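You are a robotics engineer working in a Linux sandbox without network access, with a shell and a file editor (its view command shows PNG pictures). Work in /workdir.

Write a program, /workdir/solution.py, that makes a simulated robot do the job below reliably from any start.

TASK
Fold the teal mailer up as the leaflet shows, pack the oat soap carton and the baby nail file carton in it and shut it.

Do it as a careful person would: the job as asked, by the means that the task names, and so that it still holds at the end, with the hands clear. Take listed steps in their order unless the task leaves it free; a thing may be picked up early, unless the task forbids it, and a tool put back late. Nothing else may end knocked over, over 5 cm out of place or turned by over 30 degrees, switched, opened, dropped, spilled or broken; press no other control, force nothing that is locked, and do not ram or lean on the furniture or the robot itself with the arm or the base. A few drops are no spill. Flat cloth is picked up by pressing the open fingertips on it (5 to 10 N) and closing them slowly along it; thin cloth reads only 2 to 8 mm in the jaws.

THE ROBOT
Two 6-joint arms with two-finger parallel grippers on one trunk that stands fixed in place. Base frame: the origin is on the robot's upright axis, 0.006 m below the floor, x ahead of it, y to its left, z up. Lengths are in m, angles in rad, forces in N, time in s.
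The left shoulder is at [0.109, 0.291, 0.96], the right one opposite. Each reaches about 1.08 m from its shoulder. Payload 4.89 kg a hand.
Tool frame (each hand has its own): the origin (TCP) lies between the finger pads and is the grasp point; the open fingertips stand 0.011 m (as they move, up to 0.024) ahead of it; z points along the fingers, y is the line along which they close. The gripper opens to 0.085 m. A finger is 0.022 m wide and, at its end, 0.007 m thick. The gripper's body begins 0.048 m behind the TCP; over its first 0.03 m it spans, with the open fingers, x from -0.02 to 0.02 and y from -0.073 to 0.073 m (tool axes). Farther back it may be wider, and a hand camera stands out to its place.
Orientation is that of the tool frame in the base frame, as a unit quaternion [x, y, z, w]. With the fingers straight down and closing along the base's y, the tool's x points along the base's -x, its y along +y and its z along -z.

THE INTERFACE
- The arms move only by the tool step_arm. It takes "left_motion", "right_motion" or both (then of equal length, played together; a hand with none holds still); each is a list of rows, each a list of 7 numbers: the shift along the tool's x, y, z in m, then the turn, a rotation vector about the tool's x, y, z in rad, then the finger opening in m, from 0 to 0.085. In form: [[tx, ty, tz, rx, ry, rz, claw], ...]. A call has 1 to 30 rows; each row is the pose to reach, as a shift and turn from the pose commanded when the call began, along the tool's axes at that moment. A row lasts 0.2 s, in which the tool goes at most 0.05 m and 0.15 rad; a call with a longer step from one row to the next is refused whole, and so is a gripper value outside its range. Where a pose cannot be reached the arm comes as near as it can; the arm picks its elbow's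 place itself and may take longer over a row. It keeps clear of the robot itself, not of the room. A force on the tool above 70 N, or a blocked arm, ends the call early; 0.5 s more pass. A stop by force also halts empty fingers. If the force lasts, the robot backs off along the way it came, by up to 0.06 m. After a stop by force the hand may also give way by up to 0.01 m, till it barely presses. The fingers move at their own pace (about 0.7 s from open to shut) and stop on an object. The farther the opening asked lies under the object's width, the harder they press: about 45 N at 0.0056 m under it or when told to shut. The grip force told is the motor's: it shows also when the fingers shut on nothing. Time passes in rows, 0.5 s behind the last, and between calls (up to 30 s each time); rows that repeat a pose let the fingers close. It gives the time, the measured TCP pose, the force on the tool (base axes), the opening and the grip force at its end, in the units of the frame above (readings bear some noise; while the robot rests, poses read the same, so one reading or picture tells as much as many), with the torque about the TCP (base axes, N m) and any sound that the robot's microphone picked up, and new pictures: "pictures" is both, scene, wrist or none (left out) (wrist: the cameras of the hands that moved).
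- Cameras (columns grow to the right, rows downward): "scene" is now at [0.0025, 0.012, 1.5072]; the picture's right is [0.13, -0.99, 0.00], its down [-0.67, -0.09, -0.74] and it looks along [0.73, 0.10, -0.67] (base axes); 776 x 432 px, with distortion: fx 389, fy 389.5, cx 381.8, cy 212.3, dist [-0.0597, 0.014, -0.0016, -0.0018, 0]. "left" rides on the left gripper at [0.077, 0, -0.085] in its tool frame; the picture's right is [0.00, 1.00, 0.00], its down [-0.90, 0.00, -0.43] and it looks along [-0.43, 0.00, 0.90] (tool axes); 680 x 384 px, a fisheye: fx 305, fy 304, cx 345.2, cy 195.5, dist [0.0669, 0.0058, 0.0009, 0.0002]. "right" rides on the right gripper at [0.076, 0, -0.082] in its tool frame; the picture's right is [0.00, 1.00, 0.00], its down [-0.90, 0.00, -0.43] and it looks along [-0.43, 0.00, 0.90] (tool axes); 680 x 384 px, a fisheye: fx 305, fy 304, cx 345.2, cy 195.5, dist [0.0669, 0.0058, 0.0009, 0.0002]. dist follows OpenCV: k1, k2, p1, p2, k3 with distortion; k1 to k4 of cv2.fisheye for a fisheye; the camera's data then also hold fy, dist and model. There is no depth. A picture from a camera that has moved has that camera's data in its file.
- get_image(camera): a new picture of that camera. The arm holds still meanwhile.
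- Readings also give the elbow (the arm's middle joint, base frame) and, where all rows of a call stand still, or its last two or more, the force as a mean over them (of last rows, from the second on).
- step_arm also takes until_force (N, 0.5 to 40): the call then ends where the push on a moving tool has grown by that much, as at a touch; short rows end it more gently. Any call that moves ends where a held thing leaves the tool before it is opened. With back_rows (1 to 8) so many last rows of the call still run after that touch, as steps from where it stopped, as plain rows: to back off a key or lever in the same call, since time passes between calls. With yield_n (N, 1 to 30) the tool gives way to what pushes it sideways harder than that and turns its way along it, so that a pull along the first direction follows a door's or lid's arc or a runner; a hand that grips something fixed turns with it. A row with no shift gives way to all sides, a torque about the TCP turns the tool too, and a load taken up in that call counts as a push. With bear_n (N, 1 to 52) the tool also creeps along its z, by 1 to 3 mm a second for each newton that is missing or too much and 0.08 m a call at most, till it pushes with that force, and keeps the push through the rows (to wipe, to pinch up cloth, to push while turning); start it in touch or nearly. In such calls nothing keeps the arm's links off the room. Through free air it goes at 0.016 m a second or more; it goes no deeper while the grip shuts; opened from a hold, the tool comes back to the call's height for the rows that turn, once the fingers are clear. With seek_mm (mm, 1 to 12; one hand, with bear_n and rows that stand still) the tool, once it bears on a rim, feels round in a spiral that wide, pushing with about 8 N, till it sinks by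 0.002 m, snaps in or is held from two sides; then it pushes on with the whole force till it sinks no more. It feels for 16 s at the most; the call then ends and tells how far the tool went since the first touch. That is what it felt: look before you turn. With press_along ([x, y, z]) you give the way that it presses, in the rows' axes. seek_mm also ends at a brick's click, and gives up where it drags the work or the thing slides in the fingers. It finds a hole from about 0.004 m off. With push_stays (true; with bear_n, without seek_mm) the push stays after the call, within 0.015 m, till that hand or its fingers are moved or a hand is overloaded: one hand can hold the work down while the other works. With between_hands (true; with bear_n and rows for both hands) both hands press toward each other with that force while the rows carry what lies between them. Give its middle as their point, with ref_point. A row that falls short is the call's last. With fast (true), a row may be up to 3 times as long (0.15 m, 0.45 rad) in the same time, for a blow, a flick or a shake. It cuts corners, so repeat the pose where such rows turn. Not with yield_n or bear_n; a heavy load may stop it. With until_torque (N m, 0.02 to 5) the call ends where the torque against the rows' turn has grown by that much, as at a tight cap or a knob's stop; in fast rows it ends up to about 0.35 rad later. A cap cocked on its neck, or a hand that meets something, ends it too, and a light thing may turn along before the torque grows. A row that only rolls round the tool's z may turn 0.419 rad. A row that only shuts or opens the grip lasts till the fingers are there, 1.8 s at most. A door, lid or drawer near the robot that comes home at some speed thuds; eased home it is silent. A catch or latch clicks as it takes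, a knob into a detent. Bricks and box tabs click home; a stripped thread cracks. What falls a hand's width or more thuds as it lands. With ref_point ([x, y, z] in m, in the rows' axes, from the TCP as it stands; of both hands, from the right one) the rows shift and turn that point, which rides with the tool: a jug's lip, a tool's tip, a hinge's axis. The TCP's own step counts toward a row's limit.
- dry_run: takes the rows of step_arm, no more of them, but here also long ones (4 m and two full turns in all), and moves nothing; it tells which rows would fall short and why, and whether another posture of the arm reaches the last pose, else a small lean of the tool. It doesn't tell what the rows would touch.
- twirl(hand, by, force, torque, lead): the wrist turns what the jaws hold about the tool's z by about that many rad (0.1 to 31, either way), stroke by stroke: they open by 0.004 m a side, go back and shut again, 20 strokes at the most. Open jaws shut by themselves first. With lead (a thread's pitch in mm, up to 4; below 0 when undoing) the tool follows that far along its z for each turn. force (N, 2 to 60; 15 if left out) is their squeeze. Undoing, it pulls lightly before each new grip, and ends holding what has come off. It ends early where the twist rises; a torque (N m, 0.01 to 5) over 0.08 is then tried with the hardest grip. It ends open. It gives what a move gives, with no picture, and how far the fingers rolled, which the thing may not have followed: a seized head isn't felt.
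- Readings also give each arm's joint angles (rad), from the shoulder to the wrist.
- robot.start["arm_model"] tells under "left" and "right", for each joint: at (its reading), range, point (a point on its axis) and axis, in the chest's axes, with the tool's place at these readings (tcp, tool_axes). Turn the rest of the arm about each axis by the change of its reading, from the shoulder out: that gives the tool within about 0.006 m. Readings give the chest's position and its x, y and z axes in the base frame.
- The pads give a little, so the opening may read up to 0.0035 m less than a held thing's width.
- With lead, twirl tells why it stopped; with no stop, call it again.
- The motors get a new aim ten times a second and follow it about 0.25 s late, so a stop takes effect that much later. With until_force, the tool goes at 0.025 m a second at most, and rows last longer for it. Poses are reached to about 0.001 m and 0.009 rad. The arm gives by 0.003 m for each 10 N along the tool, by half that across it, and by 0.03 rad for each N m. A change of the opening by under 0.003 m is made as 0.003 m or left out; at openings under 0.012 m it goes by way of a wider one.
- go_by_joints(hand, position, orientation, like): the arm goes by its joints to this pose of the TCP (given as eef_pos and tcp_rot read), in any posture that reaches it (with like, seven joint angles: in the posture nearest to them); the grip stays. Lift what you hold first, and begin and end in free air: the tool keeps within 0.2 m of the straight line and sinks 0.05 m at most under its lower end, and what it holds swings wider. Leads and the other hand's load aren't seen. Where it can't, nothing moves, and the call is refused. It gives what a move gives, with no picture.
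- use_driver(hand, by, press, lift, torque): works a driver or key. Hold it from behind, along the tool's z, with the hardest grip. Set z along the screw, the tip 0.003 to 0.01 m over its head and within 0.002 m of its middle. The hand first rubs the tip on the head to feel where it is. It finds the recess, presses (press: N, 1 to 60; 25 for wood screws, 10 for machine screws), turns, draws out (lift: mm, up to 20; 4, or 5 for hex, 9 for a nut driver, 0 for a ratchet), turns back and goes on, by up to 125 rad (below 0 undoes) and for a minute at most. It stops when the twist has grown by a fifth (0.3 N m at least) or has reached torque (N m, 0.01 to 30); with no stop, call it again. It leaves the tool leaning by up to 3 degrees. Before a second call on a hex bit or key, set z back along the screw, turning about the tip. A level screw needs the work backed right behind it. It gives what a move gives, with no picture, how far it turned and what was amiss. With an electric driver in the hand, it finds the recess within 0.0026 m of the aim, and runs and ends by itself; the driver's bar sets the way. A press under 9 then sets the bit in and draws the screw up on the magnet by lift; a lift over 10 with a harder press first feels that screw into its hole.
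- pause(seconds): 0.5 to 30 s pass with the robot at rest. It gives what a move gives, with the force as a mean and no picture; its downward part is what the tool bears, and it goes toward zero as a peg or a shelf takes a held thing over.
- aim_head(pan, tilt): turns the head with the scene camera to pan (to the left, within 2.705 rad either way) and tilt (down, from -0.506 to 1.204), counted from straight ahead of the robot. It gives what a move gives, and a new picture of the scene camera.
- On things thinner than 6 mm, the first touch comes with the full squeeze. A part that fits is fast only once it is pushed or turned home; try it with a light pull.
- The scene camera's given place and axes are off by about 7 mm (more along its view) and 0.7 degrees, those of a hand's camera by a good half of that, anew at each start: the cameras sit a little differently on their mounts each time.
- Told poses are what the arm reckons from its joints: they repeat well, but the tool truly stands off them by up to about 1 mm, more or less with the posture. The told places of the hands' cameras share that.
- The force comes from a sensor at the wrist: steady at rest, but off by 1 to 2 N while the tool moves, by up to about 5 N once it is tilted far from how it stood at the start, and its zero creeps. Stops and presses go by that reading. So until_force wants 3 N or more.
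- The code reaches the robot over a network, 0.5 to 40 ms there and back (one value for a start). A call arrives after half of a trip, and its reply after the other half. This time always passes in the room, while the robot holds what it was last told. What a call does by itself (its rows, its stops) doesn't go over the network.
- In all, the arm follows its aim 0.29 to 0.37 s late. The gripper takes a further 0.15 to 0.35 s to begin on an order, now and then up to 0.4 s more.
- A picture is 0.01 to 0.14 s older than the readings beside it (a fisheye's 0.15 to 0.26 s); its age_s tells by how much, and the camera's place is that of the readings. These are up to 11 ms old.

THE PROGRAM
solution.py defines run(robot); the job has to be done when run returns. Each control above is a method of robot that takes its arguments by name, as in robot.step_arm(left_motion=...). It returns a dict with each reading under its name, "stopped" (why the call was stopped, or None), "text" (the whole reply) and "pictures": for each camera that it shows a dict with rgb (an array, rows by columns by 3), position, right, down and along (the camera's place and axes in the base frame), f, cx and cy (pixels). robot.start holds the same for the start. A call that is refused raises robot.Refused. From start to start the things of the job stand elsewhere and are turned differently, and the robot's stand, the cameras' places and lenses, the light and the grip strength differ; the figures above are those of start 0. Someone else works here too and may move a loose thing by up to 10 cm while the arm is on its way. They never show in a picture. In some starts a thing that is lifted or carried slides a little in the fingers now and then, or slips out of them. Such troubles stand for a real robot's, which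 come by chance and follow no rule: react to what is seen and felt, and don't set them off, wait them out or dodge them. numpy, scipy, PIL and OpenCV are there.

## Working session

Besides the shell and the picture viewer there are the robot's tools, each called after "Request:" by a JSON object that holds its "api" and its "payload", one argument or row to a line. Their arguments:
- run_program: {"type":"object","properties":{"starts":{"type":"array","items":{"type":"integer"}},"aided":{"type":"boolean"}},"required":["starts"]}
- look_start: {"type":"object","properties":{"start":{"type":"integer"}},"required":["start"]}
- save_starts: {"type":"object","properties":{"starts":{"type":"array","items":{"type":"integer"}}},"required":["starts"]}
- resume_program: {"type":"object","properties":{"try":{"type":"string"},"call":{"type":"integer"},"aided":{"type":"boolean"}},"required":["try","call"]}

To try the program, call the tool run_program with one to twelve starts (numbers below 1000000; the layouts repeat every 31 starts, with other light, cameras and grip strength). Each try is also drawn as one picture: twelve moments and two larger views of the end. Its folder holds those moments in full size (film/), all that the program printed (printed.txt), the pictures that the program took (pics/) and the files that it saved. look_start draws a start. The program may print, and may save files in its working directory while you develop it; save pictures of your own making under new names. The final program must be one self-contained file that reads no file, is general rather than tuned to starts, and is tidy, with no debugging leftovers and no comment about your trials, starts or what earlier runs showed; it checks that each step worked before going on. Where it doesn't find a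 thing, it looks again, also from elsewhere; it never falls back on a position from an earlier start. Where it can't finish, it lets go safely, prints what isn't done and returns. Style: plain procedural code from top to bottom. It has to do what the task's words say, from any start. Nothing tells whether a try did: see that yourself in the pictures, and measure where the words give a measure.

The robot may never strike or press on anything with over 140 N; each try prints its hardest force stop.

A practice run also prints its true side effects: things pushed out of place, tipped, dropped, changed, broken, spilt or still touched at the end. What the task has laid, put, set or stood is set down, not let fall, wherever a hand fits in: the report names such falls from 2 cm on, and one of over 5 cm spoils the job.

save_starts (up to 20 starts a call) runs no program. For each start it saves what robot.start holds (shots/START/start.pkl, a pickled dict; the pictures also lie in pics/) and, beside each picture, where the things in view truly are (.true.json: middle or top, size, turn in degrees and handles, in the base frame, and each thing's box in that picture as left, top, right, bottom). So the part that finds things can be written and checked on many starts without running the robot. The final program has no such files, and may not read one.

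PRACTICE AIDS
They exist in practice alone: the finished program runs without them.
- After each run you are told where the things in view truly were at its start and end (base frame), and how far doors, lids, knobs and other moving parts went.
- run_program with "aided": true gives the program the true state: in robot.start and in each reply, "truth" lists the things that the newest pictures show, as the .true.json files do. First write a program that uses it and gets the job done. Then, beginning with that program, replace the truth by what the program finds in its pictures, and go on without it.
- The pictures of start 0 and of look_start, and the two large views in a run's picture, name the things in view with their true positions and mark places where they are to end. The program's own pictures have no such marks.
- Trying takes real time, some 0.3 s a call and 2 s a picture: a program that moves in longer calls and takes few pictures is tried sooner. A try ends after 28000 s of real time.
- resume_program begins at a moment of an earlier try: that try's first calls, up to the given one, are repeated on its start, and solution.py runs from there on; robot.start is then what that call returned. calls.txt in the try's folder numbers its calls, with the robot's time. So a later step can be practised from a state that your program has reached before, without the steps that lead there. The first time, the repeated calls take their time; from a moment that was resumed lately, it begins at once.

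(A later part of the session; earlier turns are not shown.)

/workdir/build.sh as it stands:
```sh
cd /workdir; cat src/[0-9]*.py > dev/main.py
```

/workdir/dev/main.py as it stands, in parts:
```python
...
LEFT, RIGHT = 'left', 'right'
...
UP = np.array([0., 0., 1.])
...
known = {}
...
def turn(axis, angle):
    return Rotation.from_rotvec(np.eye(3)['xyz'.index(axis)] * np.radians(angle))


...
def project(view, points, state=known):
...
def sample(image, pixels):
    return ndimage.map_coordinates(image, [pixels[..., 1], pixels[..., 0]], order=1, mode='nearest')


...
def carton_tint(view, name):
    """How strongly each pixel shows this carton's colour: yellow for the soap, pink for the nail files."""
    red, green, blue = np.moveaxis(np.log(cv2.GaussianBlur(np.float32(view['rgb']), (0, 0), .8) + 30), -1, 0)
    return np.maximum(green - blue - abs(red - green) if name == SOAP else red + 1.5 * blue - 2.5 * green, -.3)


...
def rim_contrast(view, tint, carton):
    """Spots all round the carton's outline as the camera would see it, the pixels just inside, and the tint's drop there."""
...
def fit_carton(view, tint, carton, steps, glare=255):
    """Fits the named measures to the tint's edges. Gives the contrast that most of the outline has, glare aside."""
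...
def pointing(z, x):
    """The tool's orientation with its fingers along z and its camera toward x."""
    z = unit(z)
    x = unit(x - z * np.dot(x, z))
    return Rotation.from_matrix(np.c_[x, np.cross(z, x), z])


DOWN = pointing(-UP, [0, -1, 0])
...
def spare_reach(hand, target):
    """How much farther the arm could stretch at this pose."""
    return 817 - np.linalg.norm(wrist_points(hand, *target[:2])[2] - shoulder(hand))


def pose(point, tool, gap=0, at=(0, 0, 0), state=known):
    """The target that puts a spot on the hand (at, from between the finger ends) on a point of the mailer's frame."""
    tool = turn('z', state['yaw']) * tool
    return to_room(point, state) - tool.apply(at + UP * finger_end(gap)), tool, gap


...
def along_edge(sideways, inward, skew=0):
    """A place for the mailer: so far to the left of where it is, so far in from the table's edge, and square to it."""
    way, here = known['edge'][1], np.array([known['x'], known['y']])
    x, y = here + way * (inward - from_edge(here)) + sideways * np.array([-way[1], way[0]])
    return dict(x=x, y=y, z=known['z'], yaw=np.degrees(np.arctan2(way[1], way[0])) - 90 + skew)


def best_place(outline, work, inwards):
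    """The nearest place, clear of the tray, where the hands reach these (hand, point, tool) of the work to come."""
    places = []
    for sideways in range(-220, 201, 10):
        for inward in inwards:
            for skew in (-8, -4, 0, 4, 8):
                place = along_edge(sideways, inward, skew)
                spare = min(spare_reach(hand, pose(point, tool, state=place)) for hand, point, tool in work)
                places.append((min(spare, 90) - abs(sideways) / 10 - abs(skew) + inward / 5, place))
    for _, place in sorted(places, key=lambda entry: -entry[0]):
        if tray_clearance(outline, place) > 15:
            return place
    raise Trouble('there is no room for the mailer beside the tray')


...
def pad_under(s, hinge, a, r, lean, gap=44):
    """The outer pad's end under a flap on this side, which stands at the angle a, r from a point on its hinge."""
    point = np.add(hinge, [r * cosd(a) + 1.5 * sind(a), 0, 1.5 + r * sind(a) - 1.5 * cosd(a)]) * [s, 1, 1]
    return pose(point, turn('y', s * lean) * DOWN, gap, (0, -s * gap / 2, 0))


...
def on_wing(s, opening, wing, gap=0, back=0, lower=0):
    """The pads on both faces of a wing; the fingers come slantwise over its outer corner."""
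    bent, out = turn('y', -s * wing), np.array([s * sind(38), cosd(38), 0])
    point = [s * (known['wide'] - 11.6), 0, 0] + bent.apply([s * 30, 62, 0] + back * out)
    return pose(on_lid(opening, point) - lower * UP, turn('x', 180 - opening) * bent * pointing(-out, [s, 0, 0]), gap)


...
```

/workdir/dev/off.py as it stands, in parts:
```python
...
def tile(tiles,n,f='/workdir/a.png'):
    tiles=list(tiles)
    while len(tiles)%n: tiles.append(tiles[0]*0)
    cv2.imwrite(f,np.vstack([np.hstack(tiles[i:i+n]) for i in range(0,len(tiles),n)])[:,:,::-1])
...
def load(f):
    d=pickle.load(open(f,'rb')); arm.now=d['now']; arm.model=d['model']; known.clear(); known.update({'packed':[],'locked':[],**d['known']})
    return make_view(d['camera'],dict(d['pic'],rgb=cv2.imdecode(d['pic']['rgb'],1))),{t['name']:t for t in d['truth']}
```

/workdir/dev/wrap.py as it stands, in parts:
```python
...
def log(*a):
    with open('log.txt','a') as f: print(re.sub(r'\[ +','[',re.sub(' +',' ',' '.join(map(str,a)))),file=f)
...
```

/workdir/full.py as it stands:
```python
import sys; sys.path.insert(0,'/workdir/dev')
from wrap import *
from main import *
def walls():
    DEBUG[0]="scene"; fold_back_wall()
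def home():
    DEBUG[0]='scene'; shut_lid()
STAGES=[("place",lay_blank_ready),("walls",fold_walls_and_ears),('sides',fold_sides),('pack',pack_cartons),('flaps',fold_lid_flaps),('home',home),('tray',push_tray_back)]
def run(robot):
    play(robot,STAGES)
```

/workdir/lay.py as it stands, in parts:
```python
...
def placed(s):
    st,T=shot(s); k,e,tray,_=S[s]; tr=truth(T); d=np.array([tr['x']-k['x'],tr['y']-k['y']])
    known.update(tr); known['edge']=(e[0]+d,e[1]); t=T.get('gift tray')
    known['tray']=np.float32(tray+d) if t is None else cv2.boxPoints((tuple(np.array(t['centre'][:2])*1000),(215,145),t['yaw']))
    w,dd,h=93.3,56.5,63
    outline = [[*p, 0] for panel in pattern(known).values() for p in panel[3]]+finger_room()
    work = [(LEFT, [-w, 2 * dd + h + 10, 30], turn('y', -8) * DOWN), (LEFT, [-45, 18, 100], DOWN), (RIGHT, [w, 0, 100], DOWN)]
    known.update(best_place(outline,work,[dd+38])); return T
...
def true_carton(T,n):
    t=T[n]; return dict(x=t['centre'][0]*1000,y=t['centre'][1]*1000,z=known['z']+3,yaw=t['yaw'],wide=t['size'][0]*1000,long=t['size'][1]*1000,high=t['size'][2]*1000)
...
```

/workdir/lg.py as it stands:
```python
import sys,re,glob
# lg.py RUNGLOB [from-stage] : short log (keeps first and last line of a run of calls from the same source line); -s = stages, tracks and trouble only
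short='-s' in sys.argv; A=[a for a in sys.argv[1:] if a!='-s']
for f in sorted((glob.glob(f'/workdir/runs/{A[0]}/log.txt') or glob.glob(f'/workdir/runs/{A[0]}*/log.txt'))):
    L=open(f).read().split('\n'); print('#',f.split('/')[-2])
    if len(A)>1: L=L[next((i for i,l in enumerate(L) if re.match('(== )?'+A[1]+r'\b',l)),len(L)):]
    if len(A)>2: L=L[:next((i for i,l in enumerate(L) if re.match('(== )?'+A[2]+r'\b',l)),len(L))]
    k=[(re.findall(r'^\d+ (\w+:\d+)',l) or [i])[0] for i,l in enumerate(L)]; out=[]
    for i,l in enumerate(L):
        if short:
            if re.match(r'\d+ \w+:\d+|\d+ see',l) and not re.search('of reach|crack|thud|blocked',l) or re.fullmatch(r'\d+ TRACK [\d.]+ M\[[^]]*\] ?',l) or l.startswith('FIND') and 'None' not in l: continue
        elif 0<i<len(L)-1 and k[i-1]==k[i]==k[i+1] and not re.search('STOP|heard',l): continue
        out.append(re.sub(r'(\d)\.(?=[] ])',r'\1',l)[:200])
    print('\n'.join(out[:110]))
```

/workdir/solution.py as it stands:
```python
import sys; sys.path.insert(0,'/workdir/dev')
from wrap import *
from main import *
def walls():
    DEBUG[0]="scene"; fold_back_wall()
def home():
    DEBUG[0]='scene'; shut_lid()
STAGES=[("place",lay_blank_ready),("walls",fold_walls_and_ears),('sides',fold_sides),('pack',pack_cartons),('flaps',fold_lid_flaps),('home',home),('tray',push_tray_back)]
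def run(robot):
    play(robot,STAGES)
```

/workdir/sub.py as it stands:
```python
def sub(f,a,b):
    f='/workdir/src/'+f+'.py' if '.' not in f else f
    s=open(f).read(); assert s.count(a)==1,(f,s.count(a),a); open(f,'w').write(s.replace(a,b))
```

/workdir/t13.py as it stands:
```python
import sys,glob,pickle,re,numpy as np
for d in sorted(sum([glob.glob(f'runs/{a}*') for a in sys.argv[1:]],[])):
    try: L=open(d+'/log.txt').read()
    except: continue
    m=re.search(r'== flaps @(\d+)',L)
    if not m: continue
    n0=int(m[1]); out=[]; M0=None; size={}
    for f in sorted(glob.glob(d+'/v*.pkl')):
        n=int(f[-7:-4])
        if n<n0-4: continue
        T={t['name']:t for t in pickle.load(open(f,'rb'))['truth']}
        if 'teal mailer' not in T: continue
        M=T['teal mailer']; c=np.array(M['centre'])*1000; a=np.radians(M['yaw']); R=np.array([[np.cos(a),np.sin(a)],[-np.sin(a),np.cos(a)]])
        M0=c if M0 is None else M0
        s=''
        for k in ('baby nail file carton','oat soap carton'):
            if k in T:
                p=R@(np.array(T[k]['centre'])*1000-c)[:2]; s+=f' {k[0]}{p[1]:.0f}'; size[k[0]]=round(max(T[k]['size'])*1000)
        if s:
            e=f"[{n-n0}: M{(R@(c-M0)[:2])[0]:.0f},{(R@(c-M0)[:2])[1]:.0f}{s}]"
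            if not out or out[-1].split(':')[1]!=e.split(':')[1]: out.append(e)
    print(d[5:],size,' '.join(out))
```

```bash
cd /workdir && for d in runs/083*; do echo $d; grep -h "FAILED\|of reach\|passed its limit\|crack\|thud\|push_tray\|tray\[" $d/log.txt | cut -c1-190 | head -12; grep -h "shut_lid" $d/log.txt | cut -c1-150; done; python3 t13.py 083 | sed -E 's/(\[-[^]]*\]).*(\[[^]]*b[^]]*o[^]]*\]).*/\1 \2/'
```

```text
runs/083_start216
102 hold_down:623 r[48.7 -5.1 112.6] F[0.8 0.2 0.5] g0.0/47.4 right hand out of reach, : row 10 (row 10: joint 3 at its end (1 is at the shoulder); short by 0.011 m and 0.07 rad) 
103 hold_down:623 r[44.4 -3.7 89.7] F[0.3 1.1 0.3] g0.0/47.4 right hand out of reach, : row 1 (row 1: joint 3 at its end (1 is at the shoulder); short by 0.012 m and 0.017 rad) 
143 square_walls:1008 r[41.5 -1.4 78.4] F[0.4 0.2 -0.1] g0.0/46.8 right hand out of reach, : row 2 (row 2: joint 3 at its end (1 is at the shoulder); short by 0.012 m and 0.0 rad) 
202 raise_side:992 r[81.8 -1.2 110.1] F[1.3 1.1 2.1] g45.0/1.3 H47 right hand out of reach, : row 12 (row 12: joint 3 at its end (1 is at the shoulder); short by 0.013 m and 0.052 rad) ri=43
203 raise_side:992 r[81.5 -1.2 109.9] F[1.4 1.2 2.2] g45.0/0.5 H46 right hand out of reach, : row 1 (row 1: joint 3 at its end (1 is at the shoulder); short by 0.013 m and 0.035 rad) 
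204 raise_side:992 r[80.6 -2.7 109. ] F[1.4 1.4 1.7] g45.0/0.8 H47 right hand out of reach, : row 1 (row 1: joint 3 at its end (1 is at the shoulder); short by 0.012 m and 0.035 rad) 
205 raise_side:992 r[80.4 -3.3 108.4] F[1.7 0.7 3.2] g45.0/0.0 H47 right hand out of reach, : row 1 (row 1: joint 3 at its end (1 is at the shoulder); short by 0.012 m and 0.035 rad) ro=66
206 raise_side:992 r[79.3 -3.9 108.7] F[1.4 1.2 1.7] g45.0/0.3 H47 right hand out of reach, : row 1 (row 1: joint 3 at its end (1 is at the shoulder); short by 0.012 m and 0.035 rad) 
207 raise_side:992 r[79.1 -4.1 108.5] F[1.5 1.4 2.4] g45.0/0.5 H46 right hand out of reach, : row 1 (row 1: joint 3 at its end (1 is at the shoulder); short by 0.011 m and 0.035 rad) ri=41
208 raise_side:992 r[78.4 -4.7 108.2] F[1.5 0.4 2. ] g45.0/0.4 H46 right hand out of reach, : row 1 (row 1: joint 3 at its end (1 is at the shoulder); short by 0.011 m and 0.035 rad) ro=68
209 raise_side:992 r[78.3 -4.7 108.5] F[1. 0.3 3. ] g45.0/0.5 H47 right hand out of reach, : row 1 (row 1: joint 3 at its end (1 is at the shoulder); short by 0.011 m and 0.035 rad) 
210 raise_side:992 r[78.2 -5. 108.1] F[1.2 0.8 2.9] g45.0/0.8 H47 right hand out of reach, : row 1 (row 1: joint 3 at its end (1 is at the shoulder); short by 0.01 m and 0.035 rad) 
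374 shut_lid:1492 l[10.4 -50.3 67.4] F[0.7 1.6 9. ] g61.1/1.8 H46 tuck=88 lid=91
runs/083_start217
359 shut_lid:1492 l[10.6 -49.7 67.2] F[1.6 1.7 9.9] g60.9/3.4 H46 tuck=88 lid=91
runs/083_start222
187 seat_side:1079 l[-90.4 15.1 15.3] F[-1.6 0.8 5.5] g11.6/0.0 STOP heard: click, click stopped in row 2 (left hand): the force on the tool passed its limit at 82 N (the readings are from a
365 shut_lid:1492 l[10.6 -49.7 67.5] F[0.5 0.8 12.6] g61.2/4.0 H45 tuck=88 lid=91 lw=89
runs/083_start227
FAILED pack Trouble('the baby nail file carton could not be packed')
runs/083_start233
344 shut_lid:1492 l[10.3 -50.4 66.7] F[0.2 0.3 8.2] g60.8/2.2 H44 tuck=88 lid=91 lw=89
runs/083_start241
190 seat_side:1079 l[-92. 15.8 12.8] F[0.6 0.6 5.6] g13.2/0.0 STOP heard: click, click stopped in row 2 (left hand): the force on the tool passed its limit at 85 N (the readings are from aft
371 shut_lid:1492 l[9.9 -51. 66.6] F[-0.2 0.9 5.3] g61.2/1.4 H46 tuck=88 lid=91 lw=89
runs/083_start243
350 shut_lid:1492 l[9.9 -51.1 66.5] F[1. -1.4 6.1] g60.8/1.3 H48 tuck=88 lid=91 lw=89
runs/083_start244
360 shut_lid:1492 l[9.9 -50.5 67.6] F[-0.8 1. 7.9] g60.8/2.0 H46 tuck=88 lid=91
083_start216 {'b': 86, 'o': 71} [-2: M0,0 b11 o12] [59: M22,18 b8 o12]
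083_start217 {'b': 82, 'o': 71} [-2: M0,0 b13 o10] [34: M-10,24 b11 o9]
083_start222 {'b': 79, 'o': 74} [-2: M0,0 b12 o13] [53: M-8,101 b7 o9]
083_start233 {'b': 92, 'o': 77} [-2: M0,0 b8 o14] [53: M-10,75 b5 o11]
083_start241 {'b': 89, 'o': 79} [-2: M0,0 b10 o15] [53: M-2,17 b4 o9]
083_start243 {'b': 90, 'o': 70} [-2: M0,0 b9 o12] [55: M-2,11 b9 o11]
083_start244 {'b': 84, 'o': 70} [-2: M0,0 b7 o10] [53: M3,7 b5 o9]
```

```bash
cd /workdir; python3 lg.py 083_start227 pack | cut -c1-170 | head -48; grep "of reach" runs/083_start216/log.txt | cut -c1-60 | tail -8; cat src/35_cartons.py
```

```text
# 083_start227
== pack @232 t=411 real=849
233 look_for:1156 r[400.4 68.2 154.2] F[0.8 0.8 0.3] g84.7/0.1 
FIND right oat [322.6 134.3] w49.0 [0.1 0.7 -1.1 -3 -3.2]
235 look_for:1156 r[400.2 68.2 154.2] F[0.3 0.6 0.1] g84.7/0.1 
FIND right baby [426.9 131.5] w48.0 [-0.1 0.3 -1 -1 -2.5]
237 look_for:1156 r[400.2 68.2 154.2] F[0.3 0.5 0.1] g84.7/0.0 
FIND right baby [427.1 130.5] w47.5 [-1 0.1 -1 -1.5 -4 ]
239 reach_round:1226 r[425.4 90.7 137.9] F[0.1 0.4 0.2] g69.6/0.0 
FIND right baby [427.1 131.3] w48.5 [-0.2 0.1 -1.1 -0.5 -3 ]
241 reach_round:1226 r[426 114.9 65.7] F[0.2 0.6 0.3] g69.6/0.0 
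243 lift_off:635 r[425.7 115.1 86.6] F[0 0 0.1] g69.6/0.0 
244 withdraw:643 r[199.5 -78.7 180 ] F[0.4 -0.6 0.2] g84.7/0.0 
245 look_for:1156 r[400.5 67.5 154.9] F[0.8 0.8 0.4] g84.7/0.0 
FIND right baby [426.8 125.8] w48.2 [-5.7 0.3 -1.3 -0.8 -13.5]
247 reach_round:1226 r[425.4 86.8 144.9] F[-0.1 0.6 0.3] g70.7/0.1 
FIND right baby [426.8 130.9] w48.5 [-0.6 0.4 -0.8 -0.5 -3 ]
249 reach_round:1226 r[426.1 115 73.6] F[0.3 0.8 0.3] g70.7/0.0 
251 lift_off:635 r[426.1 114.9 93.7] F[-0 0.3 0 ] g70.7/0.1 
252 withdraw:643 r[199.9 -79.8 179.9] F[0.6 -0.8 -0.4] g84.7/0.1 
253 look_for:1156 r[400 67.8 154 ] F[0.8 0.6 0.2] g84.7/0.0 
FIND right baby [427.5 126.7] w48.0 [-4.8 -0.4 -1.1 -1 -11.2]
255 reach_round:1226 r[426.4 87.1 144.9] F[0.1 0.3 0.4] g70.7/0.1 
FIND right baby [426.9 131 ] w48.2 [-0.5 0.3 -0.7 -0.8 -2.8]
257 reach_round:1226 r[426.4 114.8 73.8] F[0.2 0.7 0.2] g70.7/0.1 
259 lift_off:635 r[426.1 115.7 93.4] F[0.1 0.1 0.2] g70.7/0.0 
260 withdraw:643 r[200 -79.9 180.4] F[0.5 -0.9 0 ] g84.7/0.0 
261 look_for:1156 r[400.9 67.2 153.9] F[0.7 0.7 0.1] g84.7/0.1 
FIND right baby [426.7 126.3] w47.5 [-5.2 0.4 -0.9 -1.5 -12.2]
263 reach_round:1226 r[425.2 87.1 144.9] F[-0 0.3 0.3] g69.6/0.1 
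FIND right baby [427 131.2] w48.5 [-0.4 0.2 -1.2 -0.5 -3 ]
265 reach_round:1226 r[426 115.6 72.8] F[0 0.9 0.2] g69.6/0.1 
267 lift_off:635 r[426.2 115.8 93 ] F[0.1 0.3 0.1] g69.6/0.1 
268 withdraw:643 r[200.9 -80.2 181.7] F[0.3 -0.6 -0 ] g84.7/0.0 
269 look_for:1156 r[400.4 66.8 154.2] F[0.9 1.1 0.3] g84.7/0.1 
FIND right baby [427 107.9] w47.8 [-23.7 -0.2 -1.6 -1.2 -16 ]
271 reach_round:1226 r[425.3 68.8 137.7] F[0.4 0.2 0.3] g69.6/0.0 
FIND right baby [427 131.2] w48.5 [-0.3 0.2 -0.9 -0.5 -2.8]
273 reach_round:1226 r[426.7 115.5 66.3] F[0.1 0.6 0.4] g69.6/0.1 
275 lift_off:635 r[426.7 115.2 86.5] F[0.1 0.1 0.3] g69.6/0.1 
276 withdraw:643 r[200.3 -79.8 181.2] F[0.5 -0.9 -0.2] g84.7/0.0 
277 look_for:1156 r[400.5 67.8 154.2] F[0.7 0.8 0.1] g84.7/0.1 
FIND right baby [426.9 131.6] w48.2 [0 0.3 -1.1 -0.8 -2.5]
279 reach_round:1226 r[426.1 104.9 147.5] F[-0.2 -0 0.1] g70.7/0.1 
FIND right baby [427.3 131.1] w48.8 [-0.4 -0.1 -1.1 -0.2 -2.5]
281 reach_round:1226 r[426.8 120.8 73.8] F[0.1 0.7 0 ] g70.7/0.1 
283 lift_off:635 r[426.9 120.7 93.7] F[0.4 0.1 0.1] g70.7/0.1 
284 withdraw:643 r[199 -79.6 179.3] F[0.4 -0.7 -0.1] g84.3/0.1 
213 raise_side:992 r[77.2 -5.9 107.9] F[1.5 -0.4 2.2] g45.0/
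214 raise_side:992 r[77.3 -5.9 107.8] F[1.7 -0.4 1.9] g45.0/
292 reach_round:1226 l[350.3 194. 139.1] F[0.1 0.3 -0.4] g67
346 swing_lid:1379 l[-79.6 38.3 130.2] F[-1.6 -0.8 4.2] g2.8
347 swing_lid:1379 l[-79.5 38.3 130.3] F[-1.4 -0.5 5. ] g2.8
348 swing_lid:1379 l[-79.4 38.3 130.2] F[-1.2 -0.2 5.6] g2.8
349 swing_lid:1379 l[-79.3 38.3 130.2] F[-1.1 -0.4 4.9] g2.8
350 swing_lid:1379 l[-79.4 37.2 130. ] F[-0.3 4.8 5.1] g2.8/
# ---------------------------------------------------------------- finding the cartons in pictures

def carton_tint(view, name):
    """How strongly each pixel shows this carton's colour: yellow for the soap, pink for the nail files."""
    red, green, blue = np.moveaxis(np.log(cv2.GaussianBlur(np.float32(view['rgb']), (0, 0), .8) + 30), -1, 0)
    return np.maximum(green - blue - abs(red - green) if name == SOAP else red + 1.5 * blue - 2.5 * green, -.3)


def carton_corners(carton):
    return cv2.boxPoints(((carton['x'], carton['y']), (carton['wide'], carton['long']), carton['yaw']))


def rim_contrast(view, tint, carton):
    """Spots all round the carton's outline as the camera would see it, the pixels just inside, and the tint's drop there."""
    eye, corners, top = camera_pose(view)[0], carton_corners(carton), carton['z'] + carton['high']
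    feet = eye[:2] + (corners - eye[:2]) * (eye[2] - top) / (eye[2] - carton['z'])
    hull = cv2.convexHull(np.float32(np.r_[corners, feet]))[:, 0]
    sides = np.roll(hull, -1, 0) - hull
    lengths = np.r_[0, np.cumsum(np.linalg.norm(sides, axis=1))]
    share, side = np.modf(np.interp(np.arange(.005, 1, .01) * lengths[-1], lengths, range(len(lengths))))
    sides = sides[side.astype(int)]
    spots = np.c_[hull[side.astype(int)] + share[:, None] * sides, top + 0 * share]
    out = unit(np.c_[sides[:, 1], -sides[:, 0], 0 * share]) * 1.5 * np.linalg.norm(spots.mean(0) - eye) / view['f']
    inside, outside = project(view, np.array([spots - out, spots + out]))
    return spots, inside, sample(tint, inside) - sample(tint, outside)


def fit_carton(view, tint, carton, steps, glare=255):
    """Fits the named measures to the tint's edges. Gives the contrast that most of the outline has, glare aside."""
    usual = dict(carton)

    def oddness(guess):
        return sum((guess[key] / usual[key] - 1) ** 2 for key in ('wide', 'long'))

    climb(lambda guess: np.arcsinh(rim_contrast(view, tint, guess)[2] / .05).mean() - oddness(guess), carton, steps, 5)
    spots, inside, contrast = rim_contrast(view, tint, carton)
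    eye = camera_pose(view)[0]
    seen = unhidden(view['arms'], eye, unit(spots - eye), np.linalg.norm(spots - eye, axis=1))
    seen &= sample(view['rgb'].min(2), inside) <= glare
    return np.percentile(contrast[seen], 25) if seen.mean() > .25 and oddness(carton) < .05 else 0


def see_again(view, name, carton, steps):
    """A carton that should be about here, fitted anew, or None. Glare may take the colour out of its top."""
    seen = dict(carton)
    return seen if fit_carton(view, carton_tint(view, name), seen, steps, 180) > .02 else None


def find_carton(view, name):
    """The carton's place, turn and size, from the patch of its colour that has its shape; None if there is none."""
    eye, axes = camera_pose(view)
    tint, size, guesses = carton_tint(view, name), USUAL_SIZE[name], []
    foot = known['z'] + CARD
    ground = cv2.convexHull(np.float32([*known['tray'], [known['x'], known['y']]]))
    for level in np.arange(-.15, .8, .03):
        patches = np.uint8(cv2.GaussianBlur(tint, (0, 0), 1) > level)
        for contour in cv2.findContours(patches, cv2.RETR_LIST, cv2.CHAIN_APPROX_SIMPLE)[0]:
            if cv2.contourArea(contour, True) > -60:
                continue
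            ways = camera_rays(view, contour) @ axes
            outline = np.float32(eye[:2] + ways[:, :2] / ways[:, 2:] * (foot + .75 * size['high'] - eye[2]))
            (x, y), (a, b), yaw = cv2.minAreaRect(outline)
            if (ways[:, 2].max() < 0 and .5 < cv2.contourArea(outline) / size['wide'] / size['long'] < 2
                    and max(a, b) < 130 and cv2.pointPolygonTest(ground, (x, y), True) > -160):
                guesses += [dict(size, x=x, y=y, z=foot, yaw=yaw + more) for more in (0, 90)]
    guesses.sort(key=lambda guess: -rim_contrast(view, tint, guess)[2].mean())
    fits = [fit_carton(view, tint, guess, dict(x=4, y=4, yaw=6, wide=4, long=4)) for guess in guesses[:4]]
    return guesses[np.argmax(fits)] if fits and max(fits) > .02 else None
```

```bash
cd /workdir && cat > t20.py <<'E'
from lay import *
tl=[]
for n in (240,242):
    v,T=load(f'runs/083_start227/v{n}.pkl'); c=true_carton(T,FILES); tint=carton_tint(v,FILES); c0=dict(c); c['long']-=3; c['high']=18
    q=fit_carton(v,tint,c,dict(x=4,y=4,yaw=6,wide=4),180); spots,inside,con=rim_contrast(v,tint,c)
    print(n,q,[round(c[k]-c0[k],1) for k in ('x','y','yaw','wide')]); print((con[::4]*100).round()); print(sample(v['rgb'].min(2),inside)[::4])
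    im=v['rgb'].copy()
    for p,k in zip(project(v,spots),con): cv2.circle(im,np.int32(p),1,(0,255,0) if k>.02 else (255,0,0),-1)
    tl+=[im,np.uint8(np.clip((tint+.3)*400,0,255))[...,None].repeat(3,2)]
tile(tl,2)
E
python3 t20.py
```

```text
240 0 [np.float64(-0.2), 0.0, np.float64(-1.1), np.float64(-0.5)]
[ 9. 10. 11. 11. 14. 21. 19. 17. 38. 38. 38. 39. 36. 21. 16. 13. 11.  8.  8. 10.  8.  3.  5.  6.  8.]
[224 226 221 220 209 194 199 208 123 106 105 108 107 199 207 212 211 216 215 214 230 233 224 224 221]
242 0 [np.float64(-0.5), 0.0, np.float64(-1.1), np.float64(-1.2)]
[ 0.  5.  7. 10. 12. 16. 16. 15. 28. 36. 40. 39. 42. 17. 11. 10. 13. 14. 10.  7.  7.  5.  3.  1. -1.]
[247 245 239 230 214 205 200 214 133 103  91 102  97 202 203 201 190 194 215 232 236 215 209 210 222]
```

View /workdir/a.png

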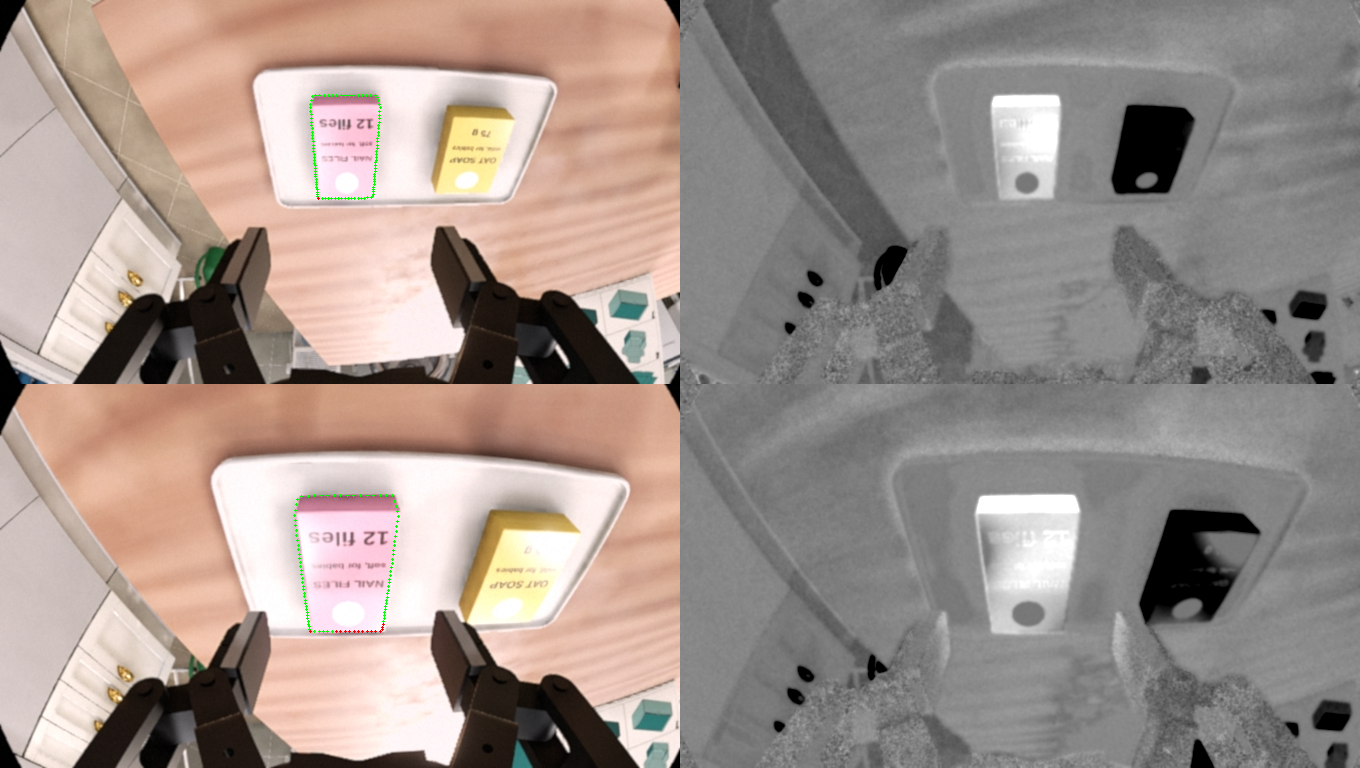

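```bash
cd /workdir && python3 - <<'E'
from sub import sub
sub('35_cartons',"seen &= sample(view['rgb'].min(2), inside) <= glare","seen &= (sample(view['rgb'].min(2), inside) <= glare) | (contrast > .04)")
sub('35_cartons',"seen.mean() > .25","seen.mean() > .18")
E
sh build.sh; python3 t20.py | grep -E "^24"; cat > t21.py <<'E'
from lay import *
import main as m, inspect
src=inspect.getsource(m.best_place); res={}
for name,s2 in (('old',src),('12',src.replace('(-8, -4, 0, 4, 8)','(-12, -8, -4, 0, 4, 8)')),('16',src.replace('(-8, -4, 0, 4, 8)','(-16,-12, -8, -4, 0, 4, 8)'))):
    exec(s2,m.__dict__); import lay; lay.best_place=m.best_place
    for s in range(31):
        placed(s); sk=known['yaw']-along_edge(0,95)['yaw']
        res.setdefault(s,[]).append(f"y{known['y']:.0f} sk{sk:.0f} R{spare_reach(RIGHT,pose([93,0,100],DOWN)):.0f} hold{spare_reach(RIGHT,pose([40,0,110],turn('y',17)*pointing(-UP,[1,0,0]))):.0f} raise{spare_reach(RIGHT,pad_under(1,[93,0,0],92,103,10)):.0f} wing{spare_reach(RIGHT,on_wing(1,100,94)):.0f}")
for s,r in res.items():
    if len(set(r))>1 or s in (0,10,27,30): print(s,' | '.join(r))
E
python3 t21.py; grep "hold_down\|swing_lid\|TRACK" runs/083_start216/log.txt | sed -n '12,20p;$p' | cut -c1-120; grep "swing_lid" runs/083_start216/log.txt | cut -c60-260
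```

```text
240 0.0855222 [np.float64(-0.2), 0.0, np.float64(-1.1), np.float64(-0.5)]
242 0.09845981 [np.float64(-0.5), 0.0, np.float64(-1.1), np.float64(-1.2)]
0 y228 sk-8 R43 hold60 raise57 wing93 | y228 sk-8 R43 hold60 raise57 wing93 | y228 sk-8 R43 hold60 raise57 wing93
10 y259 sk0 R10 hold24 raise22 wing67 | y210 sk-12 R50 hold68 raise65 wing95 | y210 sk-12 R50 hold68 raise65 wing95
27 y118 sk0 R54 hold62 raise61 wing125 | y118 sk0 R54 hold62 raise61 wing125 | y118 sk0 R54 hold62 raise61 wing125
30 y387 sk-8 R-25 hold-7 raise-10 wing16 | y378 sk-12 R-15 hold4 raise2 wing21 | y368 sk-16 R-5 hold15 raise13 wing26
72 hold_down:623 l[-45.6 18.8 18.7] F[-0. 0.3 -0.1] g0.0/29.7 
73 hold_down:624 l[-45.3 18.1 4.4] F[-0. 0.5 1.1] g0.0/48.3 STOP 
76 TRACK 0.02 M[0.7 0.7 1.2 0.3 0. ]
83 TRACK 0.02 M[0.7 -0.1 1.2 -0.1 0. ]
90 TRACK 0.02 M[0.8 0.7 1.2 -0. 0. ]
97 TRACK 0.02 M[1.1 0.5 1.2 0. 0. ]
102 hold_down:623 r[48.7 -5.1 112.6] F[0.8 0.2 0.5] g0.0/47.4 right hand out of reach, : row 10 (row 10: joint 3 at its 
103 hold_down:623 r[44.4 -3.7 89.7] F[0.3 1.1 0.3] g0.0/47.4 right hand out of reach, : row 1 (row 1: joint 3 at its end
104 hold_down:623 r[40.3 0.4 18.4] F[0.2 0.4 0.4] g0.0/47.6 
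383 TRACK 0.06 M[0.5 0.1 1.2 -0.2 0. ]
/53.3 M[-0.3 3.4 1.2 1.2 0. ] soap[31.1 15.3 14.7 1.2 0. ] lid=-1 back=91
8/53.3 r[82.1 37.7 129.9] F[-0.5 1.6 3. ] g2.8/53.3 right hand out of reach, : row 14 (row 14: joint 3 at its end (1 is at the shoulder); short by 0.003 m and 0.052 rad) M[-0.6 1.1 1.2 -0.6 0. ] rw=90 
8/53.7 r[82.1 37.5 129.9] F[-1.4 1.4 3.7] g3.1/53.0 right hand out of reach, : row 1 (row 1: joint 3 at its end (1 is at the shoulder); short by 0.004 m and 0.052 rad) 
8/53.3 r[82.1 37.2 129.8] F[-2.4 2.8 3.9] g3.1/53.2 right hand out of reach, : row 1 (row 1: joint 3 at its end (1 is at the shoulder); short by 0.004 m and 0.052 rad) file[-34.5 10.4 12.7 -0.6 0. ]
8/53.3 r[82.1 37.1 129.8] F[-2. 2. 5.2] g3.1/53.5 right hand out of reach, : row 1 (row 1: joint 3 at its end (1 is at the shoulder); short by 0.004 m and 0.035 rad) 
/53.1 r[81.7 36.1 129.3] F[0.2 -4.1 5.5] g2.8/53.5 right hand out of reach, : row 1 (row 1: joint 3 at its end (1 is at the shoulder); short by 0.003 m and 0.035 rad) 
/53.1 r[80.8 17.7 119.5] F[-1.9 1.1 7.3] g3.1/53.1 M[0.4 1.1 1.2 -0.6 0. ] rw=93 lid=10
53.4 r[80.6 -2.1 98.1] F[-2.8 2.6 8. ] g3.1/53.6 soap[32.1 13. 14.7 -0.6 0. ] file[-34. 9.7 12.7 0.4 0. ] lid=35
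```

```bash
cd /workdir && python3 - <<'E'
from sub import sub
sub('50_place',"for skew in (-8, -4, 0, 4, 8):","for skew in range(-12, 9, 4):")
E
sh build.sh; cp full.py solution.py; cat > sm.sh <<'E'
# sm.sh RUN : one-glance summary of aided runs
for d in runs/$1*; do echo "${d#runs/} $(grep -c reach_round $d/log.txt)rr $(grep -c 'of reach' $d/log.txt)oor $(grep -h shut_lid $d/log.txt | grep -o 'lid=[0-9]*' | tr '\n' ' ') $(grep -h '== END' $d/log.txt)"; grep -h "FAILED\|passed its limit\|crack\|thud\|push_tray" $d/log.txt | cut -c1-170 | head -6; done
E
```

```text
(no output)
```

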